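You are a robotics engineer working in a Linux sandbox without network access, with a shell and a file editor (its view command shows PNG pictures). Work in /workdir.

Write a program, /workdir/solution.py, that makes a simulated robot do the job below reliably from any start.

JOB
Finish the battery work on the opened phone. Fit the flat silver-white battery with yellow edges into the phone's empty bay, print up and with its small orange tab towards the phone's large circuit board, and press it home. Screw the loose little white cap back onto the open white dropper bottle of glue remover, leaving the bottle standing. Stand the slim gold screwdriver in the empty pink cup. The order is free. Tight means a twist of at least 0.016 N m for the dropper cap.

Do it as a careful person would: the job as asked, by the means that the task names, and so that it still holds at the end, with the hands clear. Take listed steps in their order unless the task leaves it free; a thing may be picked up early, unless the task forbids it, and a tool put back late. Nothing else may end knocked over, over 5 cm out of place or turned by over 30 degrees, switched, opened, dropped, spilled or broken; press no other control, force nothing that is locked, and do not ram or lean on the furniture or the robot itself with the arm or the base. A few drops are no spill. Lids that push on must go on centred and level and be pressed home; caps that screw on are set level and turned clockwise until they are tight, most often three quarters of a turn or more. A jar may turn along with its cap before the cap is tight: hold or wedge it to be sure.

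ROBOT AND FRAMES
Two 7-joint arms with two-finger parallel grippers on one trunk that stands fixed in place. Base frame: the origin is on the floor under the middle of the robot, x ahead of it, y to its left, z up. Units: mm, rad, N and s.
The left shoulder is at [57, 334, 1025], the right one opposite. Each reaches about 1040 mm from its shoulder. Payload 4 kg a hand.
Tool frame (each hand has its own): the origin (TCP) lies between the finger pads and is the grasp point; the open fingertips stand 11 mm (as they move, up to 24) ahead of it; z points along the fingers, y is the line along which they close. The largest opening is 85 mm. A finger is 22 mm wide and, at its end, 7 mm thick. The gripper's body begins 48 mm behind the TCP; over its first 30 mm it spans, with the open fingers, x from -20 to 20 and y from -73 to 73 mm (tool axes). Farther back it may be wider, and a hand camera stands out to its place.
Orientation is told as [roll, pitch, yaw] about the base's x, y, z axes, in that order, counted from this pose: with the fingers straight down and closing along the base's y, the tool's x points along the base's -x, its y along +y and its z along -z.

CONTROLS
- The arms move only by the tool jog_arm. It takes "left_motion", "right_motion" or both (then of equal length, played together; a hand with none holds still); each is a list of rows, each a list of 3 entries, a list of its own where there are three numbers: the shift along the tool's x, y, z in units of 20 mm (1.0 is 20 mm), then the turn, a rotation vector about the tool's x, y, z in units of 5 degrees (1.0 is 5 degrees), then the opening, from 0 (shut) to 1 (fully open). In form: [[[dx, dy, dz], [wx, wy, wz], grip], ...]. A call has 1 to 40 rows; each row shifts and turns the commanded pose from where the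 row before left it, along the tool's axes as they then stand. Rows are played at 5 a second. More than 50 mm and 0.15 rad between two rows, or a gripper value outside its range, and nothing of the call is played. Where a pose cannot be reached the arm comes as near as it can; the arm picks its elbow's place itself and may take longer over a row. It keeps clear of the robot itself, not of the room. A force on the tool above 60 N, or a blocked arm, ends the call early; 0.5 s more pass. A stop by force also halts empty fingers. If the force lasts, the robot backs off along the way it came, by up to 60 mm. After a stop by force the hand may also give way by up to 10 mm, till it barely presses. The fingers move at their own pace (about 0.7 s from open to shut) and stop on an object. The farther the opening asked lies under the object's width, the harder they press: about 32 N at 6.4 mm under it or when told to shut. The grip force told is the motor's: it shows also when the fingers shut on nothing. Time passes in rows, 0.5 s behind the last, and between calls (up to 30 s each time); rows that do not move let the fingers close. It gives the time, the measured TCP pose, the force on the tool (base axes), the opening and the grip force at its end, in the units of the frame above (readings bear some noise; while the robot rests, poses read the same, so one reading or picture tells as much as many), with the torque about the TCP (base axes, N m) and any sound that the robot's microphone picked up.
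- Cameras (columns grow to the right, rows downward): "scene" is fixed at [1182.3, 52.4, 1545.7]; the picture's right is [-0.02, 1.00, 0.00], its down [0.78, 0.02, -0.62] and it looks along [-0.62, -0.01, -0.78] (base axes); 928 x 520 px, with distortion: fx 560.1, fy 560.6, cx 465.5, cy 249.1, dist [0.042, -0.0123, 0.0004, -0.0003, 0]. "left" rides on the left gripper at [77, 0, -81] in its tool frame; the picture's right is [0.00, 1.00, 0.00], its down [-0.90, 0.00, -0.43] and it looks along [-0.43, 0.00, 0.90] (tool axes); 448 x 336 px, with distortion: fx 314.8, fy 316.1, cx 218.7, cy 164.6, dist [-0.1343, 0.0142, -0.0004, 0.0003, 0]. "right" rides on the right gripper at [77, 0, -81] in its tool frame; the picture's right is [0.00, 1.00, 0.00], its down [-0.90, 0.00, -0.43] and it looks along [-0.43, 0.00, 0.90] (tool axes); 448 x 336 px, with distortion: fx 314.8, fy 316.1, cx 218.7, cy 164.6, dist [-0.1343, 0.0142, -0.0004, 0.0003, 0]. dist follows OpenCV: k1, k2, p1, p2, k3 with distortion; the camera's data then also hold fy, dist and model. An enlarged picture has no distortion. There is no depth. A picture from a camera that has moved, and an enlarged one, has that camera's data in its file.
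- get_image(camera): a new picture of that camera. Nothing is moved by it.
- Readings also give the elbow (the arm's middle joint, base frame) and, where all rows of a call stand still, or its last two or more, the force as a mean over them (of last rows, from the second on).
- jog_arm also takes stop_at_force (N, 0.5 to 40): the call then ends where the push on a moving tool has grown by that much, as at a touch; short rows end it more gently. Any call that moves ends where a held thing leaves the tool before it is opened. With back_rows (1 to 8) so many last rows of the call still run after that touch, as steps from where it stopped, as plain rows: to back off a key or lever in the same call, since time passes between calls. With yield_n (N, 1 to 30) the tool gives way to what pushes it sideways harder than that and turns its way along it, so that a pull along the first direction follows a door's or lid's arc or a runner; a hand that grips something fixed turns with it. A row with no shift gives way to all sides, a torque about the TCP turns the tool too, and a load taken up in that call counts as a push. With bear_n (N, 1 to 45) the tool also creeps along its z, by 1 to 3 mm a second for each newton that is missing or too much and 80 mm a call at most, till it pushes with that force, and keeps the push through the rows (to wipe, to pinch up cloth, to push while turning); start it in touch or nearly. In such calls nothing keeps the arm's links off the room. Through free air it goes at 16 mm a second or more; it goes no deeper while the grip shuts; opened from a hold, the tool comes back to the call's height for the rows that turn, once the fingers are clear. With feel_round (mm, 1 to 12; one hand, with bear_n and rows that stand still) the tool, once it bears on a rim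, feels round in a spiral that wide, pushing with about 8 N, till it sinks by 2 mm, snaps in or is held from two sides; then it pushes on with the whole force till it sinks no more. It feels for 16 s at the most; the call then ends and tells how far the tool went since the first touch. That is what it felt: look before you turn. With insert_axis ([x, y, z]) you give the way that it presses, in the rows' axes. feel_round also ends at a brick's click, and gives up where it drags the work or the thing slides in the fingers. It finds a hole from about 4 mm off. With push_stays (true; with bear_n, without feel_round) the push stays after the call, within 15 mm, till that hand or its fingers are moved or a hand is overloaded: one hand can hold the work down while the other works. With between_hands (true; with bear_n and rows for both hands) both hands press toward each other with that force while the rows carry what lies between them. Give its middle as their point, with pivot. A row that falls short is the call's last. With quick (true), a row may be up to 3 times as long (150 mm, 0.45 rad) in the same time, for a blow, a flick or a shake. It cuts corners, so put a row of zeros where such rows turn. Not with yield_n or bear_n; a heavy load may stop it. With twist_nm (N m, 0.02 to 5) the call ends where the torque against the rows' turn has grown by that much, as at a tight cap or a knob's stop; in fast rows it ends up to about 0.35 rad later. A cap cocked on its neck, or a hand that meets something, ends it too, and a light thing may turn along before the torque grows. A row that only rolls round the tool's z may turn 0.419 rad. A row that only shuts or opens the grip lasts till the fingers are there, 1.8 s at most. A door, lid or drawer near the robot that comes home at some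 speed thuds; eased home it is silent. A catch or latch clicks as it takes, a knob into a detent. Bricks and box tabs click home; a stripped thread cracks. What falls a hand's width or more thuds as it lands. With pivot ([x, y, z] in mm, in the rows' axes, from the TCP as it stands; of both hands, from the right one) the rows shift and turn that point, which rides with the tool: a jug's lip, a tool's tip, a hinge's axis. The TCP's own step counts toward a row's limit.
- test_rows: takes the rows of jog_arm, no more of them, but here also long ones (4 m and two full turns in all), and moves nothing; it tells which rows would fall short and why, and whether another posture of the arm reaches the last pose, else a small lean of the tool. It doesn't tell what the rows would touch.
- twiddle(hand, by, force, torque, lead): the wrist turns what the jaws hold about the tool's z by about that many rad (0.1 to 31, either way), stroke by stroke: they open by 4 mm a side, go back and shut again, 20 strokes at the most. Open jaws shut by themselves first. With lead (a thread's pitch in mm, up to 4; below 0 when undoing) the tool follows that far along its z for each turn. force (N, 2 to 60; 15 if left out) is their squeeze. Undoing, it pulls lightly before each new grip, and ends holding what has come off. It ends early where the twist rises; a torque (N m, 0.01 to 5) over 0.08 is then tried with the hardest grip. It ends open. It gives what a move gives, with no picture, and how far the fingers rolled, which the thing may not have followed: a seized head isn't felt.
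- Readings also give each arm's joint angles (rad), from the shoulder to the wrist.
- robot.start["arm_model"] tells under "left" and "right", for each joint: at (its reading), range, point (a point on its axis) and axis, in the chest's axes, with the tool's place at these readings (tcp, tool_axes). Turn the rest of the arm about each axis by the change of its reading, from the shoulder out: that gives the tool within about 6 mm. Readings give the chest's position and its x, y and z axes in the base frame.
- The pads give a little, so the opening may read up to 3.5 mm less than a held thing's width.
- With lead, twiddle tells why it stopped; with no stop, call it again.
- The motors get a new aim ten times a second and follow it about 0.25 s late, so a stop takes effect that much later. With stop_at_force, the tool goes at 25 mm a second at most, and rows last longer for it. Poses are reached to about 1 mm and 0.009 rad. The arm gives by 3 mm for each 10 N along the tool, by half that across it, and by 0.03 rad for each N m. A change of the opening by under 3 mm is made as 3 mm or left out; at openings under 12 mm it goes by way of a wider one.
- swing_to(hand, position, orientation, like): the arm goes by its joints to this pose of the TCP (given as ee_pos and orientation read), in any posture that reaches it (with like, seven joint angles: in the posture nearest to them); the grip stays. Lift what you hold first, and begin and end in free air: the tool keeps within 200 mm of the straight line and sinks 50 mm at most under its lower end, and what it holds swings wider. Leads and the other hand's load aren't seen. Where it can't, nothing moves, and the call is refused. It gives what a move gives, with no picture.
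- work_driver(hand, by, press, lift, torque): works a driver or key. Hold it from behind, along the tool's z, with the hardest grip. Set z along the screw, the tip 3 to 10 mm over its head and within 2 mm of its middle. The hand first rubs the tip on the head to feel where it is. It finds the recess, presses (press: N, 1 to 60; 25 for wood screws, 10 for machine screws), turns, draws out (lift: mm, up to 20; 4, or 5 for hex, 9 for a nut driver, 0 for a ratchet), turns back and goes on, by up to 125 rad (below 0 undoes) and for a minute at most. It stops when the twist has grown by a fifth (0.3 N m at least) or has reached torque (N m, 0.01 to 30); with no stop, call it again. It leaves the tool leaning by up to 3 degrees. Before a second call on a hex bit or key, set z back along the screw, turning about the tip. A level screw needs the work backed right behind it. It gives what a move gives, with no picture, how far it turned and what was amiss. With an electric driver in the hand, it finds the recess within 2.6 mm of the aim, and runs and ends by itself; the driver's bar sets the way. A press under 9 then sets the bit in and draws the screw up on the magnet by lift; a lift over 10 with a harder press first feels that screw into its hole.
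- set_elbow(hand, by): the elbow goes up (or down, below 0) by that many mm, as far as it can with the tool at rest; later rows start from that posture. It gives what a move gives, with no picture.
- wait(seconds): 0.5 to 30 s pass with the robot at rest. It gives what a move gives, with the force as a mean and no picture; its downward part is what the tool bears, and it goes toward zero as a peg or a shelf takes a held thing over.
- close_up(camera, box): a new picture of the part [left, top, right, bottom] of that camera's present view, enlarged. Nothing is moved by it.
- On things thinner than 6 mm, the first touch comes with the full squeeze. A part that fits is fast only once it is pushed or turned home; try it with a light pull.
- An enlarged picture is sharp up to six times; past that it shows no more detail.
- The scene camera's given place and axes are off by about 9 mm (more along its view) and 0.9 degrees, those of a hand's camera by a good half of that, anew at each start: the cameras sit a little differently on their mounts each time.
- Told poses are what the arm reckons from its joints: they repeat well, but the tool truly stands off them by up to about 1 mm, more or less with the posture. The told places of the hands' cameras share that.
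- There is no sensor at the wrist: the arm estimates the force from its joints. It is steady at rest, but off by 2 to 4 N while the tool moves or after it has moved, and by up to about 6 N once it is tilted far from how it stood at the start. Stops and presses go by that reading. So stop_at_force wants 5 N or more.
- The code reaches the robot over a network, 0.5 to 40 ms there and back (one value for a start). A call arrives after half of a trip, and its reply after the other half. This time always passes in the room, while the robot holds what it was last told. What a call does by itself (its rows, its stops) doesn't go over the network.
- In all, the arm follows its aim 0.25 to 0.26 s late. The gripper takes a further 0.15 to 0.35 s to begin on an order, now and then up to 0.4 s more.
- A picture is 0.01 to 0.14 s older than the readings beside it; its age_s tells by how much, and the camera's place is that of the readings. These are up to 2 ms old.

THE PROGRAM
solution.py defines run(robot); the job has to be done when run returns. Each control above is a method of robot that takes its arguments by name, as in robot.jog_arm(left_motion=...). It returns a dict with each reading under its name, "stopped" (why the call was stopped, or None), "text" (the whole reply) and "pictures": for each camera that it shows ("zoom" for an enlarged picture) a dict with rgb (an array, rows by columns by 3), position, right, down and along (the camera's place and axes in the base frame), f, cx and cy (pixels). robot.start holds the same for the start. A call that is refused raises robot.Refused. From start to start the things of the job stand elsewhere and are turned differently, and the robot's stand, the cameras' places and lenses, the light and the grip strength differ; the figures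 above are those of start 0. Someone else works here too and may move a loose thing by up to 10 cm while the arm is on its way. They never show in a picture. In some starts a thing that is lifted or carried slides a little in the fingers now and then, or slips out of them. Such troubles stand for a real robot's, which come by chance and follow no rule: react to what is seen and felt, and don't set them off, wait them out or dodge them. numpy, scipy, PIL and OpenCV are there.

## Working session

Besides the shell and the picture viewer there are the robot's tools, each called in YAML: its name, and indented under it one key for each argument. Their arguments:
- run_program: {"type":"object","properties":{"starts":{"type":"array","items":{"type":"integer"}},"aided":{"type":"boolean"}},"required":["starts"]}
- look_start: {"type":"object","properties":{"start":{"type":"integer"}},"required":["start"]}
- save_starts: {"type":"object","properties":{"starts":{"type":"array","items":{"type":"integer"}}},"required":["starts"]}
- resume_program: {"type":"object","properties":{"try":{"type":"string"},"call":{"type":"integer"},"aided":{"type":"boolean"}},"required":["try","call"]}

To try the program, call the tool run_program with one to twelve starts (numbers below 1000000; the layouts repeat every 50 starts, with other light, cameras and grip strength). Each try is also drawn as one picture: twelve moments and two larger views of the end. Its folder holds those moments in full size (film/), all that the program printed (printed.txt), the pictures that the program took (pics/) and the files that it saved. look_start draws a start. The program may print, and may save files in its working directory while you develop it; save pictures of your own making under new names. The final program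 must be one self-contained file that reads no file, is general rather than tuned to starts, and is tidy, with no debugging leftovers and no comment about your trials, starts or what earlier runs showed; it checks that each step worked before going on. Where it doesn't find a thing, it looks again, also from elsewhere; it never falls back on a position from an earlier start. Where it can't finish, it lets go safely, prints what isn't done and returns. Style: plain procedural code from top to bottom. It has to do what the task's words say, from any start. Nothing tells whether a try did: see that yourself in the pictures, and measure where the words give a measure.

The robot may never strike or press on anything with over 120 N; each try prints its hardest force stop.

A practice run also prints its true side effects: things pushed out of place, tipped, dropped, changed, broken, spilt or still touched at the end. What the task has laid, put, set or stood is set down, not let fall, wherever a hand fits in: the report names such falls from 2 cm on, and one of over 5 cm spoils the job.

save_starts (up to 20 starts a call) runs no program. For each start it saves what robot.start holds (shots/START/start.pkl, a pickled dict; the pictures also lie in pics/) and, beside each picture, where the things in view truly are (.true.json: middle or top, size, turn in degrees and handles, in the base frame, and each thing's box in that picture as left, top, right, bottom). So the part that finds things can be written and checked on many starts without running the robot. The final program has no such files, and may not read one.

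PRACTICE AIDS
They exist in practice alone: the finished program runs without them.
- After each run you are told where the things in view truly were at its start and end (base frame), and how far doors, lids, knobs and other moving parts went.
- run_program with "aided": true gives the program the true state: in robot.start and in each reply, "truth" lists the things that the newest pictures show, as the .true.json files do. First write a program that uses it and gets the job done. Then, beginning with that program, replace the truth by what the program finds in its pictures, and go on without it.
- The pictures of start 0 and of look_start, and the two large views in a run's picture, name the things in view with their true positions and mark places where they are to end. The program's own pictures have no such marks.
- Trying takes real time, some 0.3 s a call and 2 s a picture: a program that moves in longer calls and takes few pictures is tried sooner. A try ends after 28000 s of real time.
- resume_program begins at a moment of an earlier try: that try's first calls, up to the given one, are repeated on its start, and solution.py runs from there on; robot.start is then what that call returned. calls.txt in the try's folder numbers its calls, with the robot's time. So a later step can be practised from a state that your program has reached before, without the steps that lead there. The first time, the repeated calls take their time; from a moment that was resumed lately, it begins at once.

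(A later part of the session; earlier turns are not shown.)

```bash
cd /workdir && ls src tmp | head -100 && wc -l src/*.py && cat tmp/mk.sh && cat src/a_geometry.py src/b_hand.py
```

```text
src:
a_geometry.py
b_hand.py
c_camera.py
d_models.py
e_kinds.py
f_mount.py
g_bench.py
h_battery.py
i_cap.py
j_driver.py
k_run.py

tmp:
b.sh
base.py
bb.sh
c1.py
c10.py
c11.py
c12.py
c13.py
c14.py
c15.py
c16.py
c17.py
c2.py
c3.py
c4.py
c5.py
c6.py
c7.py
c8.py
c9.py
cal.py
capl.py
collect.py
devlog.py
dropper.py
e1.py
e10.py
e11.py
e12.py
e13.py
e14.py
e15.py
e16.py
e2.py
e3.py
e4.py
e5.py
e6.py
e7.py
e8.py
e9.py
ed.py
g1.py
g2.pkl
g2.py
g3.py
g4.py
g5.py
g6.py
g7.py
g8.py
m1.png
m2.png
m3.py
m4.py
meas.py
meas2.py
mk.sh
mont.py
o.sh
off.py
p1.py
p2.py
p3.py
p4.py
p5.py
quiet.py
s.sh
show.py
show2.py
src_ctx3
src_ctx4
src_ctx5
src_ctx6
src_ctx7
src_ctx8a
src_ctx9a
src_ctx9b
st.py
t1.py
t2.py
t3.py
t_body.py
t_capdrop.py
t_drop.py
t_drv.py
   74 src/a_geometry.py
  179 src/b_hand.py
   86 src/c_camera.py
  191 src/d_models.py
  108 src/e_kinds.py
   67 src/f_mount.py
  236 src/g_bench.py
  151 src/h_battery.py
  209 src/i_cap.py
  115 src/j_driver.py
   33 src/k_run.py
 1449 total
#!/bin/bash
cd /workdir; cat src/[a-k]_*.py $1 tmp/devlog.py > solution.py; python -m pyflakes solution.py 2>/dev/null | grep -v redefinition; python -c "import ast;ast.parse(open('solution.py').read())"
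"""Fits the battery into the phone, screws the cap onto the dropper bottle and stands the screwdriver in the cup.

Units are mm, N and degrees unless a name says otherwise; places are in the base frame.
"""
import itertools
import math

import cv2
import numpy as np
from scipy.spatial.transform import Rotation


# ---------------------------------------------------------------- geometry

UP = np.array([0.0, 0.0, 1.0])
FINGERS_DOWN = np.diag([-1.0, 1.0, -1.0])


def norm(v):
    return float(np.linalg.norm(v))


def unit(v):
    return np.asarray(v, float) / norm(v)


def flat(v):
    return np.array([v[0], v[1], 0.0])


def at_height(p, z):
    return np.array([p[0], p[1], z])


def rot(rotvec):
    return Rotation.from_rotvec(rotvec).as_matrix()


def rotvec(R):
    return Rotation.from_matrix(R).as_rotvec()


def yawed(degrees):
    return rot([0, 0, math.radians(degrees)])


def heading_of(v):
    return math.degrees(math.atan2(v[1], v[0]))


def wrapped(degrees):
    return (degrees + 180) % 360 - 180


def angle_between(Ra, Rb):
    return math.degrees(norm(rotvec(Ra.T @ Rb)))


def slope_of(R):
    """How far the z axis of R leans from the vertical."""
    return math.degrees(math.acos(min(1.0, R[2, 2])))


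def bettered(errors, x, scale):
    """One Gauss-Newton step towards the least sum of squared errors."""
    now = errors(x)
    slopes = np.array([errors(x + step) - now for step in np.diag(scale * 1e-4)]).T / 1e-4
    return x - scale * np.linalg.lstsq(slopes, now, rcond=None)[0]


def lean(heading, tilt, roll=0.0):
    """Tool axes with the fingers leaning by tilt towards heading; at roll 0 the camera is on top."""
    return yawed(heading) @ rot([0, -math.radians(tilt), 0]) @ np.diag([1.0, -1.0, -1.0]) @ yawed(roll)


# ---------------------------------------------------------------- the hand and the room it needs

FULL_OPENING = 85.0
WRIST_BEHIND_TCP = 309.5
WRIST_REACH = 705.0
SHOULDERS = {"left": np.array([60.0, 330.0, 1025.0]), "right": np.array([60.0, -330.0, 1025.0])}

ARMS = {"reading": None, "heard": "", "opening": {"left": FULL_OPENING, "right": FULL_OPENING},
        "camera": None, "mount": np.zeros(6)}
THINGS = {}


def finger_end(opening):
    """How far ahead of the TCP the fingers end; they swing forward as they close."""
    return math.sqrt(57.5 ** 2 - (opening / 2 - 5.5) ** 2) - 33.0


def finger_heel(opening):
    """The edge of the finger ends that is lowest when the hand leans with its camera on top."""
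    return np.array([-11.0, 0.0, finger_end(opening)])


def hand_parts(opening):
    """The hand as tapered blocks, each given by its eight corners in the tool frame."""
    end, half = finger_end(opening), opening / 2
    cuts = [(end, 11, half, half + 7), (end - 34, 11, half, half + 8), (end - 46, 14, half, half + 31),
            (end - 57, 20, half / 2, half + 31), (-62, 20, 0, max(61, half + 31)), (-95, 20, 0, 45 + 0.6 * half), (-220, 32, 0, 45)]
    parts = [[[[(x, side * y, z) for x in (-thick, thick)] for y in (inner, outer)] for z, thick, inner, outer in pair]
             for pair in zip(cuts, cuts[1:]) for side in (-1, 1)]
    for xs, side, zs in (((-40, 40), 27, (-90, -135)), ((-45, 45), 27, (-135, -220)), ((45, 95), 24, (-78, -180))):
        parts.append([[[(x, y, z) for x in xs] for y in (-side, side)] for z in zs])
    return np.array(parts, float)


def hand_points(opening):
    along, across, through = (np.linspace([1, 0], [0, 1], n) for n in (6, 4, 4))
    return np.einsum("ai,bj,ck,nijkd->nabcd", along, across, through, hand_parts(opening)).reshape(-1, 3)


def gap_to(points, block):
    """The least distance from the points to an upright block with rounded sides; below 0 inside it."""
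    middle, heading, half_sizes, radius, top = block
    q = np.abs((points - middle) @ yawed(heading))[:, :2] - half_sizes
    beside = np.linalg.norm(np.maximum(q, 0), axis=1) + np.minimum(q.max(1), 0) - radius
    above = points[:, 2] - top
    return np.where((beside > 0) & (above > 0), np.hypot(beside, above), np.maximum(beside, above)).min()


def clearance(points, blocks):
    return min((gap_to(points, block) for block in blocks), default=math.inf)


def reachable(hand, p, R):
    return norm(p - WRIST_BEHIND_TCP * R[:, 2] - SHOULDERS[hand]) < WRIST_REACH


def outward(hand, p):
    """The heading from the shoulder to a place."""
    return heading_of(p - SHOULDERS[hand])


# ---------------------------------------------------------------- moving

def keep(reply):
    ARMS["reading"] = reply
    ARMS["heard"] += str(reply.get("heard") or "")
    return reply


def tool_pose(hand):
    reading = ARMS["reading"]
    turn = Rotation.from_euler("xyz", reading[hand + "_orientation"]).as_matrix()
    return np.array(reading[hand + "_ee_pos"], float), turn @ FINGERS_DOWN


def tool_point(hand, point):
    p, R = tool_pose(hand)
    return p + R @ point


def in_hand(hand, p, R):
    """A pose told in the tool frame."""
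    q, Q = tool_pose(hand)
    return Q.T @ (p - q), Q.T @ R


def carried(hand, held):
    """Where a thing is that has the pose `held` in the tool frame."""
    return tool_point(hand, held[0]), tool_pose(hand)[1] @ held[1]


def carrying_to(p, R, held):
    """The tool's pose that brings the held thing to a pose."""
    return p - R @ held[1].T @ held[0], R @ held[1].T


def width(hand):
    return ARMS["reading"][hand + "_gripper_width"]


def poses_between(start, end, step=25.0, turn=8.0, about=(0.0, 0.0, 0.0)):
    """Poses that turn evenly while the tool point `about` runs along a straight line."""
    (p0, R0), (p1, R1) = start, end
    a, b = p0 + R0 @ about, p1 + R1 @ about
    count = max(1, math.ceil(max(norm(b - a) / step, angle_between(R0, R1) / turn)))
    turns = [(k / count, R0 @ rot(rotvec(R0.T @ R1) * k / count)) for k in range(1, count + 1)]
    return [(a + (b - a) * share - R @ about, R) for share, R in turns]


def poses_through(corners, **options):
    return [pose for pair in zip(corners, corners[1:]) for pose in poses_between(*pair, **options)]


def follow(robot, hand, poses, rest=2, **options):
    """Plays the way from the present pose through the poses, then rests; False if the arm was stopped.

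    Rows are steps, so a push that the arm keeps up against something stays as it is.
    """
    grip = ARMS["opening"][hand] / FULL_OPENING
    poses = [tool_pose(hand)] + poses
    poses += poses[-1:] * rest
    rows = [[(R0.T @ (p1 - p0) / 20).tolist(), (np.degrees(rotvec(R0.T @ R1)) / 5).tolist(), grip]
            for (p0, R0), (p1, R1) in zip(poses, poses[1:])]
    return not any(keep(robot.jog_arm(**{hand + "_motion": rows[first:first + 40]}, **options))["stopped"]
                   for first in range(0, len(rows), 40))


def move(robot, hand, p, R, step=25.0, about=(0.0, 0.0, 0.0)):
    """Goes straight to a pose; False if the arm was stopped or does not get there."""
    for _ in range(3):
        if not follow(robot, hand, poses_between(tool_pose(hand), (p, R), step, about=about)):
            return False
        if norm(tool_pose(hand)[0] - p) < 2.5 and angle_between(tool_pose(hand)[1], R) < 1.2:
            return True
    return False


def settle(robot, hand, p, R, step=8.0, within=0.5):
    """Goes to a pose and trims until the tool reads as being there."""
    arrived = move(robot, hand, p, R, step)
    for _ in range(5):
        q, Q = tool_pose(hand)
        if not arrived or norm(p - q) < within:
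            break
        arrived = follow(robot, hand, [(q + 0.6 * (p - q), Q)], rest=1)
    return arrived


def shift(robot, hand, by, step=8.0, rest=2, **options):
    p, R = tool_pose(hand)
    return follow(robot, hand, poses_between((p, R), (p + by, R), step), rest, **options)


def feel(robot, hand, way, gap):
    """Creeps along a way until the tool touches; gives how far beyond the expected gap that is (below 0: sooner)."""
    goal, beyond = tool_pose(hand)[0] + gap * way, -gap
    for _ in range(2):
        shift(robot, hand, (10 - beyond) * way, 0.8, 0, stop_at_force=5.0)
        beyond = (tool_pose(hand)[0] - goal) @ way
        if beyond > -2.0:
            break
    return beyond


def press_way(hand, inward):
    """The way to aim for a press straight down: a little inward, because the arm stretches as it gives."""
    return -UP - inward * unit(flat(tool_pose(hand)[0] - SHOULDERS[hand]))


def set_fingers(robot, hand, opening):
    ARMS["opening"][hand] = opening
    return follow(robot, hand, [], rest=5)


def holding(hand):
    """Whether something keeps the fingers from closing as far as they were told to."""
    return width(hand) > ARMS["opening"][hand] + 3.0
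```

```bash
cd /workdir && cat src/c_camera.py src/d_models.py src/e_kinds.py
```

```text
# ---------------------------------------------------------------- cameras

def as_view(picture):
    """A picture freed of lens distortion, with its camera and a mask of the pixels that show the room."""
    lens = np.array([[picture["f"], 0, picture["cx"]], [0, picture.get("fy", picture["f"]), picture["cy"]], [0, 0, 1]])
    dist = np.array(picture.get("dist", np.zeros(5)), float)
    left, _, right = np.linalg.svd(np.column_stack([picture["right"], picture["down"], picture["along"]]))
    rgb = picture["rgb"].astype(np.float32)
    return {"rgb": cv2.undistort(rgb, lens, dist), "free": cv2.undistort(np.ones(rgb.shape[:2], np.float32), lens, dist),
            "position": np.array(picture["position"], float), "axes": left @ right, "lens": lens, "dist": dist}


def photograph(robot, camera):
    return as_view(robot.get_image(camera=camera)["pictures"][camera])


def remounted(view, mount):
    """The view of a camera that sits off its told place by mount (a rotation vector and a shift)."""
    return dict(view, position=view["position"] + view["axes"] @ mount[3:], axes=view["axes"] @ rot(mount[:3]))


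def project(view, points):
    q = (np.asarray(points, float) - view["position"]) @ view["axes"] @ view["lens"].T
    return q[..., :2] / np.maximum(q[..., 2:], 1.0)


def camera_rays(view, pixels):
    """Unit rays through the pixels, in the camera's own axes."""
    pixels = np.asarray(pixels, float).reshape(-1, 2)
    rays = np.c_[pixels, np.ones(len(pixels))] @ np.linalg.inv(view["lens"]).T
    return rays / np.linalg.norm(rays, axis=1, keepdims=True)


def on_plane(view, pixels, z):
    rays = camera_rays(view, pixels) @ view["axes"].T
    return view["position"] + rays * ((z - view["position"][2]) / rays[:, 2:])


def pixels_per_mm(view, p):
    return view["lens"][0, 0] / norm(p - view["position"])


def sample(image, pixels):
    pixels = np.asarray(pixels, np.float32)
    return cv2.remap(image, pixels[..., 0], pixels[..., 1], cv2.INTER_LINEAR, borderValue=0)


def in_sight(view, pixels):
    return sample(view["free"], pixels) > 0.99


def plan_grid(middle, half, mm_per_cell):
    """A square grid of places on a level plane; rows run along x and columns along y."""
    steps = np.arange(-half, half + mm_per_cell / 2, mm_per_cell)
    return middle + np.stack(np.broadcast_arrays(steps[:, None], steps[None, :], 0.0), -1)


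def hand_camera(p, R):
    """The left hand's camera, which does all the close looking, as it stands with the tool at this pose."""
    camera = remounted(ARMS["camera"], ARMS["mount"])
    return dict(camera, position=p + R @ camera["position"], axes=R @ camera["axes"])


def look(robot, at=None, size=None):
    """The hand camera's whole picture, or an enlarged one `size` high around a place, with the fingers masked."""
    p, R = tool_pose("left")
    if at is None:
        view = photograph(robot, "left")
    else:
        camera = hand_camera(p, R)
        frame = np.array(camera["free"].shape[::-1], float)
        half = frame / 2 * np.clip(size * pixels_per_mm(camera, at) / frame[1], 1 / 6, 0.95)
        ray = unit((at - camera["position"]) @ camera["axes"])
        pixel = cv2.projectPoints(np.maximum(ray, [-1, -1, 0.7])[None], np.zeros(3), np.zeros(3), camera["lens"], camera["dist"])[0]
        middle = np.clip(pixel.ravel(), half, frame - half)
        box = [int(v) for v in np.r_[middle - half, middle + half]]
        view = as_view(robot.close_up(camera="left", box=box)["pictures"]["zoom"])
    view = remounted(dict(view, position=p + R @ ARMS["camera"]["position"]), ARMS["mount"])
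    for part in hand_parts(width("left"))[:8]:
        corners = np.clip(project(view, part.reshape(-1, 3) @ R.T + p), -9000, 9000)
        cv2.fillConvexPoly(view["free"], cv2.convexHull(corners.astype(np.int32)), 0.0)
    margin = 2 * int(1 + pixels_per_mm(view, p)) + 1
    view["free"] = cv2.erode(view["free"], np.ones((margin, margin), np.uint8), borderValue=1.0)
    return view


# ---------------------------------------------------------------- what the things look like
# A thing is told by its edges. Each row of an edge table holds a point, the edge's direction, a way across
# the edge, and whether that way is sure to lead to the brighter side (1) or may lead to either (0).

def lightness(rgb):
    return np.log(rgb.mean(2) + 150)


def warmth(rgb):
    return np.log((rgb[..., :2].mean(2) + 25) / (rgb[..., 2] + 25))


def blueness(rgb):
    return np.log((rgb[..., 2] + 25) / (rgb[..., 0] + 25))


def pinkness(rgb):
    return np.log((rgb[..., 0] + 25) / (rgb[..., 1] + 25))


def edge_rows(points, directions, across, sure):
    points = np.asarray(points, float).reshape(-1, 3)
    return np.c_[points, np.broadcast_to(directions, points.shape), np.broadcast_to(across, points.shape),
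                 np.broadcast_to(sure, len(points))]


def patch_edges(x0, x1, y0, y1, z, bright, spacing):
    """The outline of a level rectangle that is brighter (1) or darker (-1) than what lies around it."""
    corners = np.array([(x0, y0, z), (x1, y0, z), (x1, y1, z), (x0, y1, z)], float)
    sides = []
    for a, b in zip(corners, np.roll(corners, -1, axis=0)):
        count = max(2, round(norm(b - a) / spacing))
        shares = 0.05 + 0.9 * (np.arange(count) + 0.5) / count
        sides.append(edge_rows(a + np.outer(shares, b - a), unit(b - a), bright * np.cross(UP, unit(b - a)), 1))
    return np.vstack(sides)


def spun(pair, angles):
    """A (radius, height) pair turned about the z axis."""
    return np.stack(np.broadcast_arrays(pair[0] * np.cos(angles), pair[0] * np.sin(angles), pair[1]), -1)


def hole_edges(middle, radius, spacing):
    """The outline of a level disc that is darker than what lies around it."""
    angles = np.linspace(0, 2 * np.pi, int(2 * np.pi * radius / spacing), endpoint=False)
    return edge_rows(middle + spun((radius, 0), angles), spun((1, 0), angles + np.pi / 2), spun((1, 0), angles), 1)


def turned_edges(profile, eye, up, spacing, shaded):
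    """The edges that a solid of revolution shows to the eye.

    A shaded solid is plain white: faces are the brighter the more they look up, and its outline may be darker or
    brighter than what is behind it. Any other solid stands out by its colour and shows its outline alone.
    """
    profile = np.array([(0, profile[0][1]), *profile, (0, profile[-1][1])], float)
    runs = np.diff(profile, axis=0)
    lengths = np.linalg.norm(runs, axis=1)
    normals = runs[:, ::-1] * [1, -1] / lengths[:, None]
    rows = []
    for k in range(1, len(runs)):
        angles = np.linspace(0, 2 * np.pi, max(8, int(2 * np.pi * profile[k, 0] / spacing)), endpoint=False)
        points, rounds = spun(profile[k], angles), spun((1, 0), angles + np.pi / 2)
        lower, upper = spun(normals[k - 1], angles), spun(normals[k], angles)
        shows = [((eye - points) * normal).sum(1) > 0 for normal in (lower, upper)]
        rows.append(edge_rows(points, rounds, -(lower + upper), not shaded)[shows[0] != shows[1]])
        if shaded:
            step = (upper - lower) @ up
            onward = spun(runs[k] / lengths[k], angles) * np.sign(step)[:, None]
            rows.append(edge_rows(points, rounds, onward, 1)[shows[0] & shows[1] & (np.abs(step) > 0.2)])
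    for start, run, length, normal in zip(profile, runs, lengths, normals):
        count = round(length / spacing)
        for radius, height in (start + run * (i + 0.5) / count for i in range(count if abs(normal[0]) > 0.1 else 0)):
            cosine = (normal[0] * radius - normal[1] * (eye[2] - height)) / (normal[0] * norm(eye[:2]) + 1e-9)
            if abs(cosine) < 1:
                angles = math.atan2(eye[1], eye[0]) + math.acos(cosine) * np.array([-1, 1])
                rows.append(edge_rows(spun((radius, height), angles), spun(run / length, angles), -spun(normal, angles), not shaded))
    rows = np.vstack(rows)
    ways = (eye - rows[:, :3]) / np.linalg.norm(eye - rows[:, :3], axis=1, keepdims=True)
    path = rows[:, None, :3] + ways[:, None] * np.arange(1.0, 60.0)[:, None]
    radii = np.interp(path[..., 2], profile[1:-1, 1], profile[1:-1, 0], left=0, right=0)
    return rows[~(np.linalg.norm(path[..., :2], axis=-1) < radii - 0.15).any(1)]


# ---------------------------------------------------------------- finding edges in pictures

def edges_in_picture(view, edges, p, R):
    """Where the edges lie in the picture, and the unit steps that lead across them there."""
    points = edges[:, :3] @ R.T + p
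    pixels = project(view, points)
    along = project(view, points + 0.1 * edges[:, 3:6] @ R.T) - pixels
    across = along[:, ::-1] * [-1, 1] / (np.linalg.norm(along, axis=1, keepdims=True) + 1e-9)
    towards = project(view, points + 0.1 * edges[:, 6:9] @ R.T) - pixels
    return pixels, across * np.where((towards * across).sum(1, keepdims=True) < 0, -1, 1)


def edges_of(kind, view, p, R, spacing):
    return kind["edges"](R.T @ (view["position"] - p), R[2], spacing)


def edge_fields(view, kind, blur):
    """At each pixel the direction in which the image brightens, and that direction's double angle."""
    image = cv2.GaussianBlur(kind["channel"](view["rgb"]), (0, 0), blur)
    gx, gy = (cv2.Sobel(image, cv2.CV_32F, dx, 1 - dx) / 8 * blur * 2.5 for dx in (1, 0))
    power = gx * gx + gy * gy + kind["contrast"] ** 2
    fields = np.dstack([gx / np.sqrt(power), gy / np.sqrt(power), (gx * gx - gy * gy) / power, 2 * gx * gy / power])
    return fields * cv2.erode(view["free"], np.ones((5, 5), np.uint8))[..., None]


def field_weights(edges, across):
    (nx, ny), sure = across.T, edges[:, 9]
    return np.float32([sure * nx, sure * ny, (1 - sure) * (nx * nx - ny * ny), (1 - sure) * 2 * nx * ny]).T


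def agreement(view, kind, p, R):
    """How well the picture shows the thing at this pose: 1 at best, about 0 for anything else.

    Edges out of sight count against it, unless the kind allows for that share of them to be hidden.
    """
    edges = edges_of(kind, view, p, R, kind["spacing"] / 3)
    pixels, across = edges_in_picture(view, edges, p, R)
    fields = edge_fields(view, kind, max(1.2, 0.25 * kind["grain"] * pixels_per_mm(view, p)))
    total = (sample(fields, pixels[None])[0] * field_weights(edges, across)).sum()
    return total / max(in_sight(view, pixels[None]).sum(), (1 - kind.get("hidden", 0.0)) * len(edges))


def scan(view, kind, middle, half, turns, count=1):
    """Slides the thing's edges over a level square, in each of the turns; gives the best (score, place, turn)s."""
    step = kind["grain"]
    fields = edge_fields(view, kind, max(0.8, 0.6 * step * pixels_per_mm(view, middle)))
    grid = plan_grid(middle, half, step)
    to_pixels = view["lens"] @ view["axes"].T
    scores = np.zeros((len(turns), *grid.shape[:2]), np.float32)
    for score, R in zip(scores, turns):
        edges = edges_of(kind, view, middle, R, kind["spacing"])
        for point, weights in zip(edges[:, :3], field_weights(edges, edges_in_picture(view, edges, middle, R)[1])):
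            warp = to_pixels @ np.column_stack([(0, step, 0), (step, 0, 0), grid[0, 0] + R @ point - view["position"]])
            score += cv2.warpPerspective(fields, warp, score.shape, flags=cv2.INTER_NEAREST | cv2.WARP_INVERSE_MAP) @ weights
        score /= len(edges)
    found, apart = [], min(5, len(grid) // 8)
    for _ in range(count):
        k, i, j = np.unravel_index(scores.argmax(), scores.shape)
        found.append((scores[k, i, j], grid[i, j], turns[k]))
        alike = [n for n, R in enumerate(turns) if angle_between(R, turns[k]) < 30]
        scores[alike, max(0, i - apart):i + apart + 1, max(0, j - apart):j + apart + 1] = -1
    return found


def nearest_edges(view, image, kind, p, R, reach):
    """Looks across each of the thing's edges for the step in the image; gives the points, their pixels and ways across."""
    edges = edges_of(kind, view, p, R, kind["spacing"] / 3)
    pixels, across = edges_in_picture(view, edges, p, R)
    span = reach * pixels_per_mm(view, p) + 2
    offsets = np.arange(-span, span + 0.01, 0.5)
    line = pixels[:, None] + offsets[:, None] * across[:, None]
    values = sample(image, line)
    steps, offsets = values[:, 8:] - values[:, :-8], offsets[4:-4]
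    steps = np.where(edges[:, 9:] > 0, steps, np.abs(steps))
    peak = (steps * (1 - 0.5 * (offsets / offsets[0]) ** 2)).argmax(1)
    height = steps[np.arange(len(peak)), peak]
    weights = np.clip(steps - 0.6 * height[:, None], 0, None) * (np.abs(np.arange(len(offsets)) - peak[:, None]) < 7)
    found_at = pixels + across * ((weights * offsets).sum(1) / (weights.sum(1) + 1e-9))[:, None]
    found = in_sight(view, line).all(1) & (height > kind["contrast"])
    return edges[found, :3], found_at[found], across[found]


def fit(views, kind, p, R, slack, reach):
    """Fits the thing's pose to its edges in the views.

    slack tells how far each of three shifts (mm, base axes) and three turns (degrees, the thing's axes) may be
    off. Gives the pose and how well the views agree with it.
    """
    images = [cv2.GaussianBlur(kind["channel"](view["rgb"]), (0, 0), 1.0) for view in views]
    slack, x = np.array(slack, float), np.zeros(6)

    def posed(x):
        return p + x[:3], R @ rot(np.radians(x[3:]))

    def gaps(x):
        place, turn = posed(x)
        return np.concatenate([((project(view, points @ turn.T + place) - pixels) * across).sum(1) / pixels_per_mm(view, p)
                               for view, (points, pixels, across) in zip(views, found)])

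    fine = max(0.6, 1.5 / pixels_per_mm(views[0], p))
    for reach in np.geomspace(max(reach, fine), fine, 4):
        found = [nearest_edges(view, image, kind, *posed(x), reach) for view, image in zip(views, images)]
        for _ in range(3):
            weights = 1 / (1 + (gaps(x) / (0.2 + reach / 4)) ** 2)
            x = bettered(lambda x: np.r_[gaps(x) * weights / 0.3, x / slack], x, slack)
    return *posed(x), np.mean([agreement(view, kind, *posed(x)) for view in views])


# ---------------------------------------------------------------- the things of the job
# Frames: the mat's is on its top face, the phone's in the middle of the bay's floor with x towards the main board,
# the battery's in the middle of its label with x towards the tab. The turned things have z along their axis, from
# their foot, or from the middle of its skirt for the fallen cap; the screwdriver's runs from its middle towards the tip.

MAT_HALF, MAT_THICKNESS = np.array([96.0, 163.0]), 3.0
BATTERY_WIDTH, BATTERY_THICKNESS = 62.5, 4.2
CAP = [(6.6, 0), (6.6, 9), (2.75, 9), (1.1, 21)]
BOTTLE = [(11.4, 0), (11.4, 28), (5.5, 34), (5.5, 38)]
CUP = [(20.5, 0), (25.6, 61)]
DRIVER_HANDLE = [(6.0, -53), (5.4, -50), (4.0, -47.5), (4.8, -44), (4.8, -19), (4.0, -8), (4.8, 10), (4.7, 20), (3.7, 29), (1.7, 36.5)]
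DRIVER_TIP = 53.0


def finger_edges(eye, up, spacing):
    """The pale strips on the camera's side of the fully open fingers, in the tool frame."""
    along = np.outer(np.arange(-24.5, 6, spacing / 2), UP)
    across = np.outer(np.linspace(45.3, 48.6, 6), [0, 1, 0])
    return np.vstack([rows for side in (-1, 1) for rows in (
        edge_rows(along + [11, side * 44.3, 0], UP, [0, side, 0], 1), edge_rows(along + [11, side * 49.6, 0], UP, [0, -side, 0], 1),
        edge_rows(side * across + [11, 0, -26.2], [0, 1, 0], UP, 1), edge_rows(side * across + [11, 0, 8.5], [0, 1, 0], UP, 0))])


def mat_edges(eye, up, spacing):
    return patch_edges(-MAT_HALF[0], MAT_HALF[0], -MAT_HALF[1], MAT_HALF[1], -0.5, 1, spacing)


def board_edges(eye, up, spacing):
    """The small board, and the shields, chips and lens of the main board."""
    return np.vstack([patch_edges(-64.4, -50.5, -24, 24, 1.2, -1, spacing), patch_edges(52.9, 73.3, -25.2, -6.3, 2.8, 1, spacing),
                      patch_edges(54.2, 78.6, -3.4, 6.6, 3.3, 1, spacing), patch_edges(61.2, 69.2, -2.6, 4.3, 3.3, -1, spacing / 2),
                      patch_edges(79.2, 87, -19.5, -11.6, 2.8, -1, spacing / 2), hole_edges((82.3, 21.7, 3.3), 2.9, spacing / 2.2)])


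def phone_edges(eye, up, spacing):
    return np.vstack([patch_edges(-43.7, 43.7, -7.9, 7.9, 0, -1, spacing), board_edges(eye, up, spacing)])


def battery_edges(eye, up, spacing):
    return np.vstack([patch_edges(39.0, 41.5, -30.5, 30.5, 0, 1, spacing), patch_edges(-41.5, -38.5, -30.5, 30.5, 0, 1, spacing),
                      patch_edges(45, 53.5, 15.5, 22.5, -1.5, 1, spacing)])


def cap_edges(eye, up, spacing):
    return turned_edges(CAP, eye, up, spacing, True)


def fallen_cap_edges(eye, up, spacing):
    return turned_edges(np.subtract(CAP, (0, 4.5)), eye, up, spacing, True)


def bottle_edges(eye, up, spacing):
    return turned_edges(BOTTLE, eye, up, spacing, True)


def closed_bottle_edges(eye, up, spacing):
    return turned_edges([*BOTTLE, *np.add(CAP, (0, 38.5))], eye, up, spacing, True)


def shoulder_edges(eye, up, spacing):
    """The edges of the bottle that tell its height when it wears the cap."""
    edges = bottle_edges(eye, up, spacing)
    return edges[(edges[:, 2] > 2) & (edges[:, 2] < np.where(edges[:, 9] > 0, 30, 27))]


def cup_edges(eye, up, spacing):
    return np.vstack([turned_edges(CUP, eye, up, spacing, False), hole_edges(CUP[-1][1] * UP, 23.0, spacing)])


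def driver_edges(eye, up, spacing):
    return turned_edges(DRIVER_HANDLE, eye, up, spacing, False)


def held_driver_edges(eye, up, spacing):
    """The edges of the screwdriver that show below the fingers."""
    edges = driver_edges(eye, up, spacing)
    return edges[edges[:, 2] > -15]


UPRIGHT = [np.eye(3)]
LYING_FLAT = [yawed(heading) for heading in range(0, 360, 5)]
ON_ITS_CAMERA_BUMP = [turn @ rot([0, math.radians(-3.7), 0]) for turn in LYING_FLAT]
ON_ITS_SIDE = [turn @ rot([0, math.pi / 2, 0]) for turn in LYING_FLAT]

# contrast is the least step that counts as an edge, grain the step of a search, spacing that of the edge points and
# sure the least agreement that is believed. size and centre frame a close picture, tile is the width searched in
# one picture. At rest a thing has one of its turns and its origin is `rest` over the bench, give or take slack (see fit).
KINDS = {
    "fingers": dict(edges=finger_edges, channel=lightness, contrast=0.03, grain=1.0, spacing=8.0),
    "mat": dict(edges=mat_edges, channel=blueness, contrast=0.15, grain=3.0, spacing=30.0, hidden=0.6),
    "phone": dict(edges=phone_edges, channel=lightness, contrast=0.06, grain=2.5, spacing=10.0, sure=0.72,
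                  size=170, centre=0, tile=210, turns=ON_ITS_CAMERA_BUMP, rest=6.5, slack=(5, 5, 3, 0.5, 5, 5)),
    "battery": dict(edges=battery_edges, channel=warmth, contrast=0.12, grain=2.0, spacing=9.0, sure=0.75,
                    size=115, centre=0, tile=105, turns=LYING_FLAT, rest=BATTERY_THICKNESS, slack=(5, 5, 8, 8, 8, 5)),
    "cap": dict(edges=cap_edges, channel=lightness, contrast=0.015, grain=0.8, spacing=2.5, sure=0.47,
                size=32, centre=10, tile=105, turns=UPRIGHT, rest=0.0, slack=(3, 3, 0.05, 0.1, 0.1, 0.1)),
    "fallen cap": dict(edges=fallen_cap_edges, channel=lightness, contrast=0.015, grain=0.8, spacing=2.5, sure=0.45,
                       size=40, centre=0, tile=105, turns=ON_ITS_SIDE[::3], rest=6.6, slack=(3, 3, 0.3, 8, 0.5, 0.1)),
    "bottle": dict(edges=bottle_edges, channel=lightness, contrast=0.015, grain=1.0, spacing=3.0, sure=0.38,
                   size=52, centre=21, tile=105, turns=UPRIGHT, rest=0.0, slack=(3, 3, 0.05, 0.1, 0.1, 0.1)),
    "closed bottle": dict(edges=closed_bottle_edges, channel=lightness, contrast=0.015, grain=1.0, spacing=3.0, sure=0.45,
                          size=70, centre=30, tile=105, turns=UPRIGHT, rest=0.0, slack=(3, 3, 0.05, 0.1, 0.1, 0.1)),
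    "cup": dict(edges=cup_edges, channel=pinkness, contrast=0.07, grain=2.0, spacing=9.0, sure=0.6,
                size=100, centre=32, tile=210, turns=UPRIGHT, rest=0.0, slack=(5, 5, 0.1, 0.1, 0.1, 0.1)),
    "driver": dict(edges=driver_edges, channel=warmth, contrast=0.2, grain=2.0, spacing=6.0, sure=0.75,
                   size=120, centre=0, tile=210, turns=ON_ITS_SIDE, rest=4.8, slack=(5, 5, 0.3, 5, 0.5, 0.1)),
}
```

```bash
cd /workdir && cat src/f_mount.py src/g_bench.py
```

```text
# ---------------------------------------------------------------- the hand camera's true place

def matched_spots(views, middle):
    """Rays to spots of the bench that show in several views, and which views show each spot."""
    pixels = [project(view, plan_grid(middle, 170, 0.6)).astype(np.float32) for view in views]
    plans = [sample(view["rgb"].mean(2), uv) for view, uv in zip(views, pixels)]
    usable = [cv2.erode(in_sight(view, uv).astype(np.uint8), np.ones((25, 25), np.uint8)) for view, uv in zip(views, pixels)]
    patch, reach = 11, 30
    edge = patch + reach
    corners = cv2.goodFeaturesToTrack(plans[0][edge:-edge, edge:-edge], 150, 0.02, 10, blockSize=7,
                                      mask=usable[0][edge:-edge, edge:-edge])[:, 0].astype(int) + edge
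    rays = np.tile(UP, (len(corners), len(views), 1))
    seen = np.zeros((len(corners), len(views)))
    for k, (x, y) in enumerate(corners):
        template = plans[0][y - patch:y + patch + 1, x - patch:x + patch + 1]
        for i, view in enumerate(views):
            match = cv2.matchTemplate(plans[i][y - edge:y + edge + 1, x - edge:x + edge + 1], template, cv2.TM_CCOEFF_NORMED)
            _, best, _, (a, b) = cv2.minMaxLoc(match)
            if best < 0.85 or min(a, b) == 0 or max(a, b) == 2 * reach or not usable[i][y + b - reach, x + a - reach]:
                continue
            fine = [(low - high) / (2 * (low + high - 2 * best) - 1e-9) if i else 0.0
                    for low, high in (match[b, [a - 1, a + 1]], match[[b - 1, b + 1], a])]
            spot = np.array([[[x + a - reach + fine[0], y + b - reach + fine[1]]]])
            rays[k, i], seen[k, i] = camera_rays(view, sample(pixels[i], spot))[0], 1.0
    return rays[seen.sum(1) >= 3], seen[seen.sum(1) >= 3]


def fingers_as_seen(views):
    """Where the open fingers' TCP shows in the camera's axes, or None if they can't be made out."""
    camera = ARMS["camera"]
    views = [dict(camera, rgb=view["rgb"]) for view in views]
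    _, p, R = max((scan(views[0], KINDS["fingers"], z * UP, 18, [np.eye(3)])[0] for z in range(-15, 16, 2)),
                  key=lambda found: found[0])
    p, _, score = fit(views, KINDS["fingers"], p, R, [5, 5, 5, 1, 1, 1], 2.5)
    return (p - camera["position"]) @ camera["axes"] if score > 0.4 else None


def fit_mount(views, middle):
    """Finds how the hand camera truly sits on its mount, so that its views of the bench and of the fingers agree."""
    rays, seen = matched_spots(views, middle)
    fingers = fingers_as_seen(views)
    axes, places = (np.array([view[key] for view in views]) for key in ("axes", "position"))

    def misses(x, weights):
        wobble = x[6:].reshape(-1, 6)
        eyes = places + axes @ x[3:6] + wobble[:, 3:]
        directions = np.einsum("nij,knj->kni", axes @ rot(wobble[:, :3]) @ rot(x[:3]), rays)
        across = np.eye(3) - directions[..., None] * directions[..., None, :]
        weighted = across * weights[..., None, None]
        spots = np.linalg.solve(weighted.sum(1) + 1e-9 * np.eye(3), np.einsum("knij,nj->ki", weighted, eyes)[..., None])
        sights = spots[:, None, :, 0] - eyes
        return np.einsum("knij,knj->kni", across, sights) / np.linalg.norm(sights, axis=-1, keepdims=True) * views[0]["lens"][0, 0]

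    def errors(x):
        camera = remounted(ARMS["camera"], x[:6])
        off_fingers = np.zeros(3) if fingers is None else camera["position"] + camera["axes"] @ fingers
        return np.r_[(misses(x, weights) * np.sqrt(weights)[..., None]).ravel() / 0.3, off_fingers / 0.15, x / slack]

    slack = np.r_[[0.01] * 3, [4.0, 4.0, 8.0], ([0.0007] * 3 + [0.3] * 3) * len(views)]
    x, weights = np.zeros(len(slack)), seen
    for scale in (8, 4, 2, 1, 0.6, 0.5, 0.5):
        x = bettered(errors, x, slack)
        for _ in range(3):
            weights = seen / (1 + (np.linalg.norm(misses(x, weights), axis=-1) / scale) ** 2) ** 2
    return x[:6]



# ---------------------------------------------------------------- getting about the bench

BENCH_HEIGHT = 760.0
HEADROOM = 70.0
WORK_AREA = np.array([(-105.0, -200.0), (105.0, 295.0)])
READY = {"left": (np.array([600.0, 200.0, 1000.0]), lean(-10, 25)), "right": (np.array([560.0, -400.0, 1060.0]), lean(10, 25, -70))}
READY_JOINTS = {"left": [0.25, 0.35, 0.0, 1.68, 0.05, 0.68, -0.1], "right": [-0.25, 0.2, 0.0, 1.68, -0.23, 0.87, 1.76]}
OVERLOOK = np.array([650.0, 150.0, 1050.0]), lean(-25, 50)

# Equipment crowds the bench around the work area: x and y on the mat, heading, half sizes, height.
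EQUIPMENT = [(262, -50, 0, (150, 180), 185), (262, 330, 0, (150, 200), 65), (20, 337, 5, (85, 48), 18),
             (-14, -332, -116, (77, 86), 165), (-84, -362, -110, (100, 25), 177), (-77, -255, 0, (14, 14), 90)]
# The room that a thing takes around and over its origin: half sizes, radius, height.
BULK = {"phone": [((88, 37), 0, 11)], "cap": [((0, 0), 7, 21)], "cup": [((0, 0), 26, 61)],
        "bottle": [((0, 0), 11.5, 32), ((0, 0), 7, 39)]}


def on_mat(x, y, z=0.0):
    p, R = THINGS["mat"]
    return p + R @ [x, y, z]


def floor_at(p):
    """The height of the mat, or of the table where the place is beside the mat."""
    middle, R = THINGS["mat"]
    return middle[2] - MAT_THICKNESS * (np.abs((p - middle) @ R)[:2] > MAT_HALF).any()


def blocks_of(name):
    p, R = THINGS[name]
    return [(p, heading_of(R[:, 0]), half_sizes, radius, p[2] + height) for half_sizes, radius, height in BULK.get(name, [])]


def obstacles(*but):
    """Blocks for the equipment and for the things as they were last seen."""
    middle, R = THINGS["mat"]
    blocks = [(on_mat(x, y), heading_of(R[:, 0]) + heading, half_sizes, 0, middle[2] + height)
              for x, y, heading, half_sizes, height in EQUIPMENT]
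    return blocks + [block for name in THINGS if name not in but for block in blocks_of(name)]


def room_at(poses, opening, blocks):
    points = hand_points(opening)
    return min(clearance(points @ R.T + p, blocks) for p, R in poses)


def roomiest(hand, choices, opening, blocks, enough):
    """Of several lists of poses that are all in reach, the first that leaves enough room, or else the most."""
    best, most = None, 0.0
    for poses in choices:
        room = room_at(poses, opening, blocks) if all(reachable(hand, *pose) for pose in poses) else 0.0
        if room > most:
            best, most = poses, room
        if room >= enough:
            break
    return best


def travel(robot, hand, p, R, step=25.0, about=(0.0, 0.0, 0.0)):
    """Goes to a pose, in an arch if the straight way would come too near to something."""
    start, blocks = tool_pose(hand), obstacles()
    needed = min(15.0, room_at([start, (p, R)], width(hand), blocks) - 2)
    for rise in (0, 30, 60, 100, 150):
        way = poses_through([start, (start[0] + rise * UP, start[1]), (p + rise * UP, R)], step=step, about=about)
        if room_at(way, width(hand), blocks) > needed:
            break
    if rise:
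        follow(robot, hand, way)
        if not move(robot, hand, *way[-1], step):
            return False
    return move(robot, hand, p, R, step, about)


def set_down(robot, hand, p, R):
    """Sets what the hand still holds down on the bench, which it meets with the tool at about this pose; False if it can't."""
    over = at_height(p, max(tool_pose(hand)[0][2], p[2] + 12))
    if not (holding(hand) and travel(robot, hand, over, R, 12) and move(robot, hand, p + 6 * UP, R, 8)):
        return False
    feel(robot, hand, -UP, 6)
    return True


def back_off(robot, hand):
    """Lets go, lifts the hand clear of the work and opens it."""
    if holding(hand):
        set_fingers(robot, hand, min(width(hand) + 10, FULL_OPENING))
    shift(robot, hand, 55 * UP, 12, 1)
    set_fingers(robot, hand, FULL_OPENING)


def swing_home(robot, hand):
    """Swings the hand through free air to its ready pose, with the arm's joints far from their limits."""
    p, R = READY[hand]
    orientation = Rotation.from_matrix(R @ FINGERS_DOWN).as_euler("xyz").tolist()
    try:
        keep(robot.swing_to(hand=hand, position=p.tolist(), orientation=orientation, like=READY_JOINTS[hand]))
    except robot.Refused:
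        move(robot, hand, p, R)


def go_home(robot, hand):
    travel(robot, hand, *READY[hand])
    swing_home(robot, hand)


def approach(robot, p, R, spare=35.0):
    """Takes the empty left hand to a pose; afresh from its ready pose if a joint would have too little left to roll there."""
    arrived = travel(robot, "left", p, R)
    if arrived and np.degrees(np.abs(ARMS["reading"]["left_joint angles"][2::2])).max() < 180 - spare:
        return True
    go_home(robot, "left")
    return travel(robot, "left", p, R)


def face(robot, at, distance, aside=0.0, tilt=45.0, roll=0.0):
    """Points the hand camera at a place; it keeps farther off for room and leans more for reach where it has to."""
    blocks = obstacles() + [(at, 0, (1000, 1000), 0, on_mat(0, 0, HEADROOM - 15)[2])]
    for R in (lean(outward("left", at) + aside, steeper, roll) for steeper in np.arange(tilt, 81, 3)):
        camera = hand_camera(np.zeros(3), R)
        for p in (at - farther * camera["axes"][:, 2] - camera["position"] for farther in distance + np.arange(0, 300, 10)):
            if room_at([(p, R)], width("left"), blocks) > 15:
                break
        if reachable("left", p, R):
            return approach(robot, p, R, 0)
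    return False


# ---------------------------------------------------------------- finding the things

# Views for finding the camera's true place: x and y on the mat, distance, aside, tilt, roll.
SURVEY = [(-20, 65, 260, 10, 35, 0), (-20, 175, 220, 25, 45, 0), (-30, 95, 190, 0, 25, 45), (-20, -15, 220, -20, 40, 0),
          (-20, 85, 200, 0, 65, 0), (-20, 125, 300, -5, 45, -45), (0, 20, 360, 10, 40, 0)]
# Sides to look at a thing from: aside, tilt.
SIDES = [(0, 52), (-25, 60), (25, 60)]


def mat_in(view):
    """The middle of the largest patch of the mat's blue, or None."""
    red, green, blue = (cv2.GaussianBlur(view["rgb"], (0, 0), 1) + 10).transpose(2, 0, 1)
    mask = (blue > 1.5 * red) & (green > 1.3 * red) & (green > 0.5 * blue) & (green < 0.9 * blue) & (blue > 80)
    mask = cv2.morphologyEx(mask.astype(np.uint8), cv2.MORPH_OPEN, np.ones((3, 3), np.uint8))
    if mask.sum() < 500:
        return None
    _, labels, stats, _ = cv2.connectedComponentsWithStats(cv2.morphologyEx(mask, cv2.MORPH_CLOSE, np.ones((9, 9), np.uint8)))
    areas = stats[1:, cv2.CC_STAT_AREA]
    rows, columns = np.nonzero(np.isin(labels, 1 + np.flatnonzero(areas > 0.15 * areas.max())) & (mask > 0))
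    middle = cv2.minAreaRect(on_plane(view, np.c_[columns, rows], BENCH_HEIGHT)[:, :2].astype(np.float32))[0]
    return at_height(middle, BENCH_HEIGHT)


def survey(robot, camera):
    """Finds the mat, at first roughly with that camera, and how the hand camera sits on its mount; False if that fails."""
    move(robot, "left", *OVERLOOK)
    middle = mat_in(photograph(robot, camera))
    if middle is None:
        return False
    THINGS["mat"] = middle, np.eye(3)
    view, (p, R) = photograph(robot, "left"), tool_pose("left")
    ARMS["camera"], ARMS["mount"] = dict(view, position=R.T @ (view["position"] - p), axes=R.T @ view["axes"]), np.zeros(6)
    views = []
    for x, y, *stance in SURVEY:
        face(robot, on_mat(x, y), *stance)
        views.append(look(robot))
    ARMS["mount"] = fit_mount(views, on_mat(*SURVEY[0][:2], 5))
    views = [remounted(view, ARMS["mount"]) for view in views]
    _, p, R = scan(views[-1], KINDS["mat"], middle, 60, [yawed(heading) for heading in range(-30, 31, 2)])[0]
    p, R, score = fit(views, KINDS["mat"], p, R, (10, 10, 10, 0.01, 0.01, 3), 8.0)
    THINGS["mat"] = p, yawed(heading_of(R[:, 0]))
    return score > 0.4


def resting(name, p):
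    """The place at the height that a thing has when it rests there, on the bench or on the phone."""
    on_phone = name != "phone" and "phone" in THINGS and gap_to(p[None] - 100 * UP, blocks_of("phone")[0]) < 0
    return at_height(p, (THINGS["phone"][0][2] + 4 if on_phone else floor_at(p)) + KINDS[name]["rest"])


def best_fit(view, kind, p, spread, turns):
    """The pose near a place that agrees best with the view, and that agreement."""
    fits = [fit([view], kind, q, R, kind["slack"], 2 * kind["grain"]) for _, q, R in scan(view, kind, p, spread, turns, 3)]
    return max(fits, key=lambda found: found[2])


def sight(robot, kind, p, turns, spread):
    """Looks closely for a kind of thing near a place; gives its pose, or None if it isn't there."""
    view = look(robot, p + kind["centre"] * turns[0][:, 2], kind["size"] + 2 * spread)
    p, R, score = best_fit(view, kind, p, spread, turns)
    return (p, R) if score > kind["sure"] else None


def still_there(robot, name, **changes):
    """Checks from where the camera stands that a thing is about where it was last seen, and notes its pose anew."""
    pose = sight(robot, dict(KINDS[name], hidden=0.5, **changes), THINGS[name][0], [THINGS[name][1]], 5)
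    THINGS[name] = pose or THINGS[name]
    return pose is not None


def confirm(robot, name, p):
    """Notes a thing's pose if it shows at the same spot near this place from two sides."""
    kind, poses = KINDS[name], []
    for aside, tilt in SIDES:
        face(robot, p + kind["centre"] * UP, max(200, 1.2 * kind["size"]), aside, tilt)
        pose = sight(robot, kind, resting(name, p), kind["turns"], 12 * kind["grain"])
        for earlier in poses if pose else []:
            if norm(flat(earlier[0] - pose[0])) < 3 and angle_between(earlier[1], pose[1]) < 8:
                THINGS[name] = earlier
                return True
        poses += [pose] if pose else []
        if aside and not poses:
            break
    return False


def tiles(pitch, margin):
    """Places that cover the work area and a margin around it."""
    xs, ys = (np.linspace(low + pitch / 2, high - pitch / 2, math.ceil((high - low) / pitch))
              for low, high in WORK_AREA.T + [-margin, margin])
    return [on_mat(x, y) for x in xs for y in ys]


def locate(robot, name):
    """Finds a thing: where it was last seen or tile by tile over the work area, and then again from other sides."""
    kind, first = KINDS[name], THINGS.get(name, tool_pose("left"))[0]
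    if name in THINGS and confirm(robot, name, first):
        return True
    for (aside, tilt), margin in zip(SIDES, (0, 0, 70)):
        for tile in (resting(name, p) for p in sorted(tiles(kind["tile"], margin), key=lambda p: norm(p - first))):
            face(robot, tile + kind["centre"] * UP, 130 + kind["tile"], aside, tilt)
            view = look(robot, tile + kind["centre"] * UP, kind["tile"] + kind["size"])
            p, _, score = best_fit(view, kind, tile, 0.6 * kind["tile"], kind["turns"])
            if score > 0.8 * kind["sure"] and confirm(robot, name, p):
                return True
    THINGS.pop(name, None)
    return False
```

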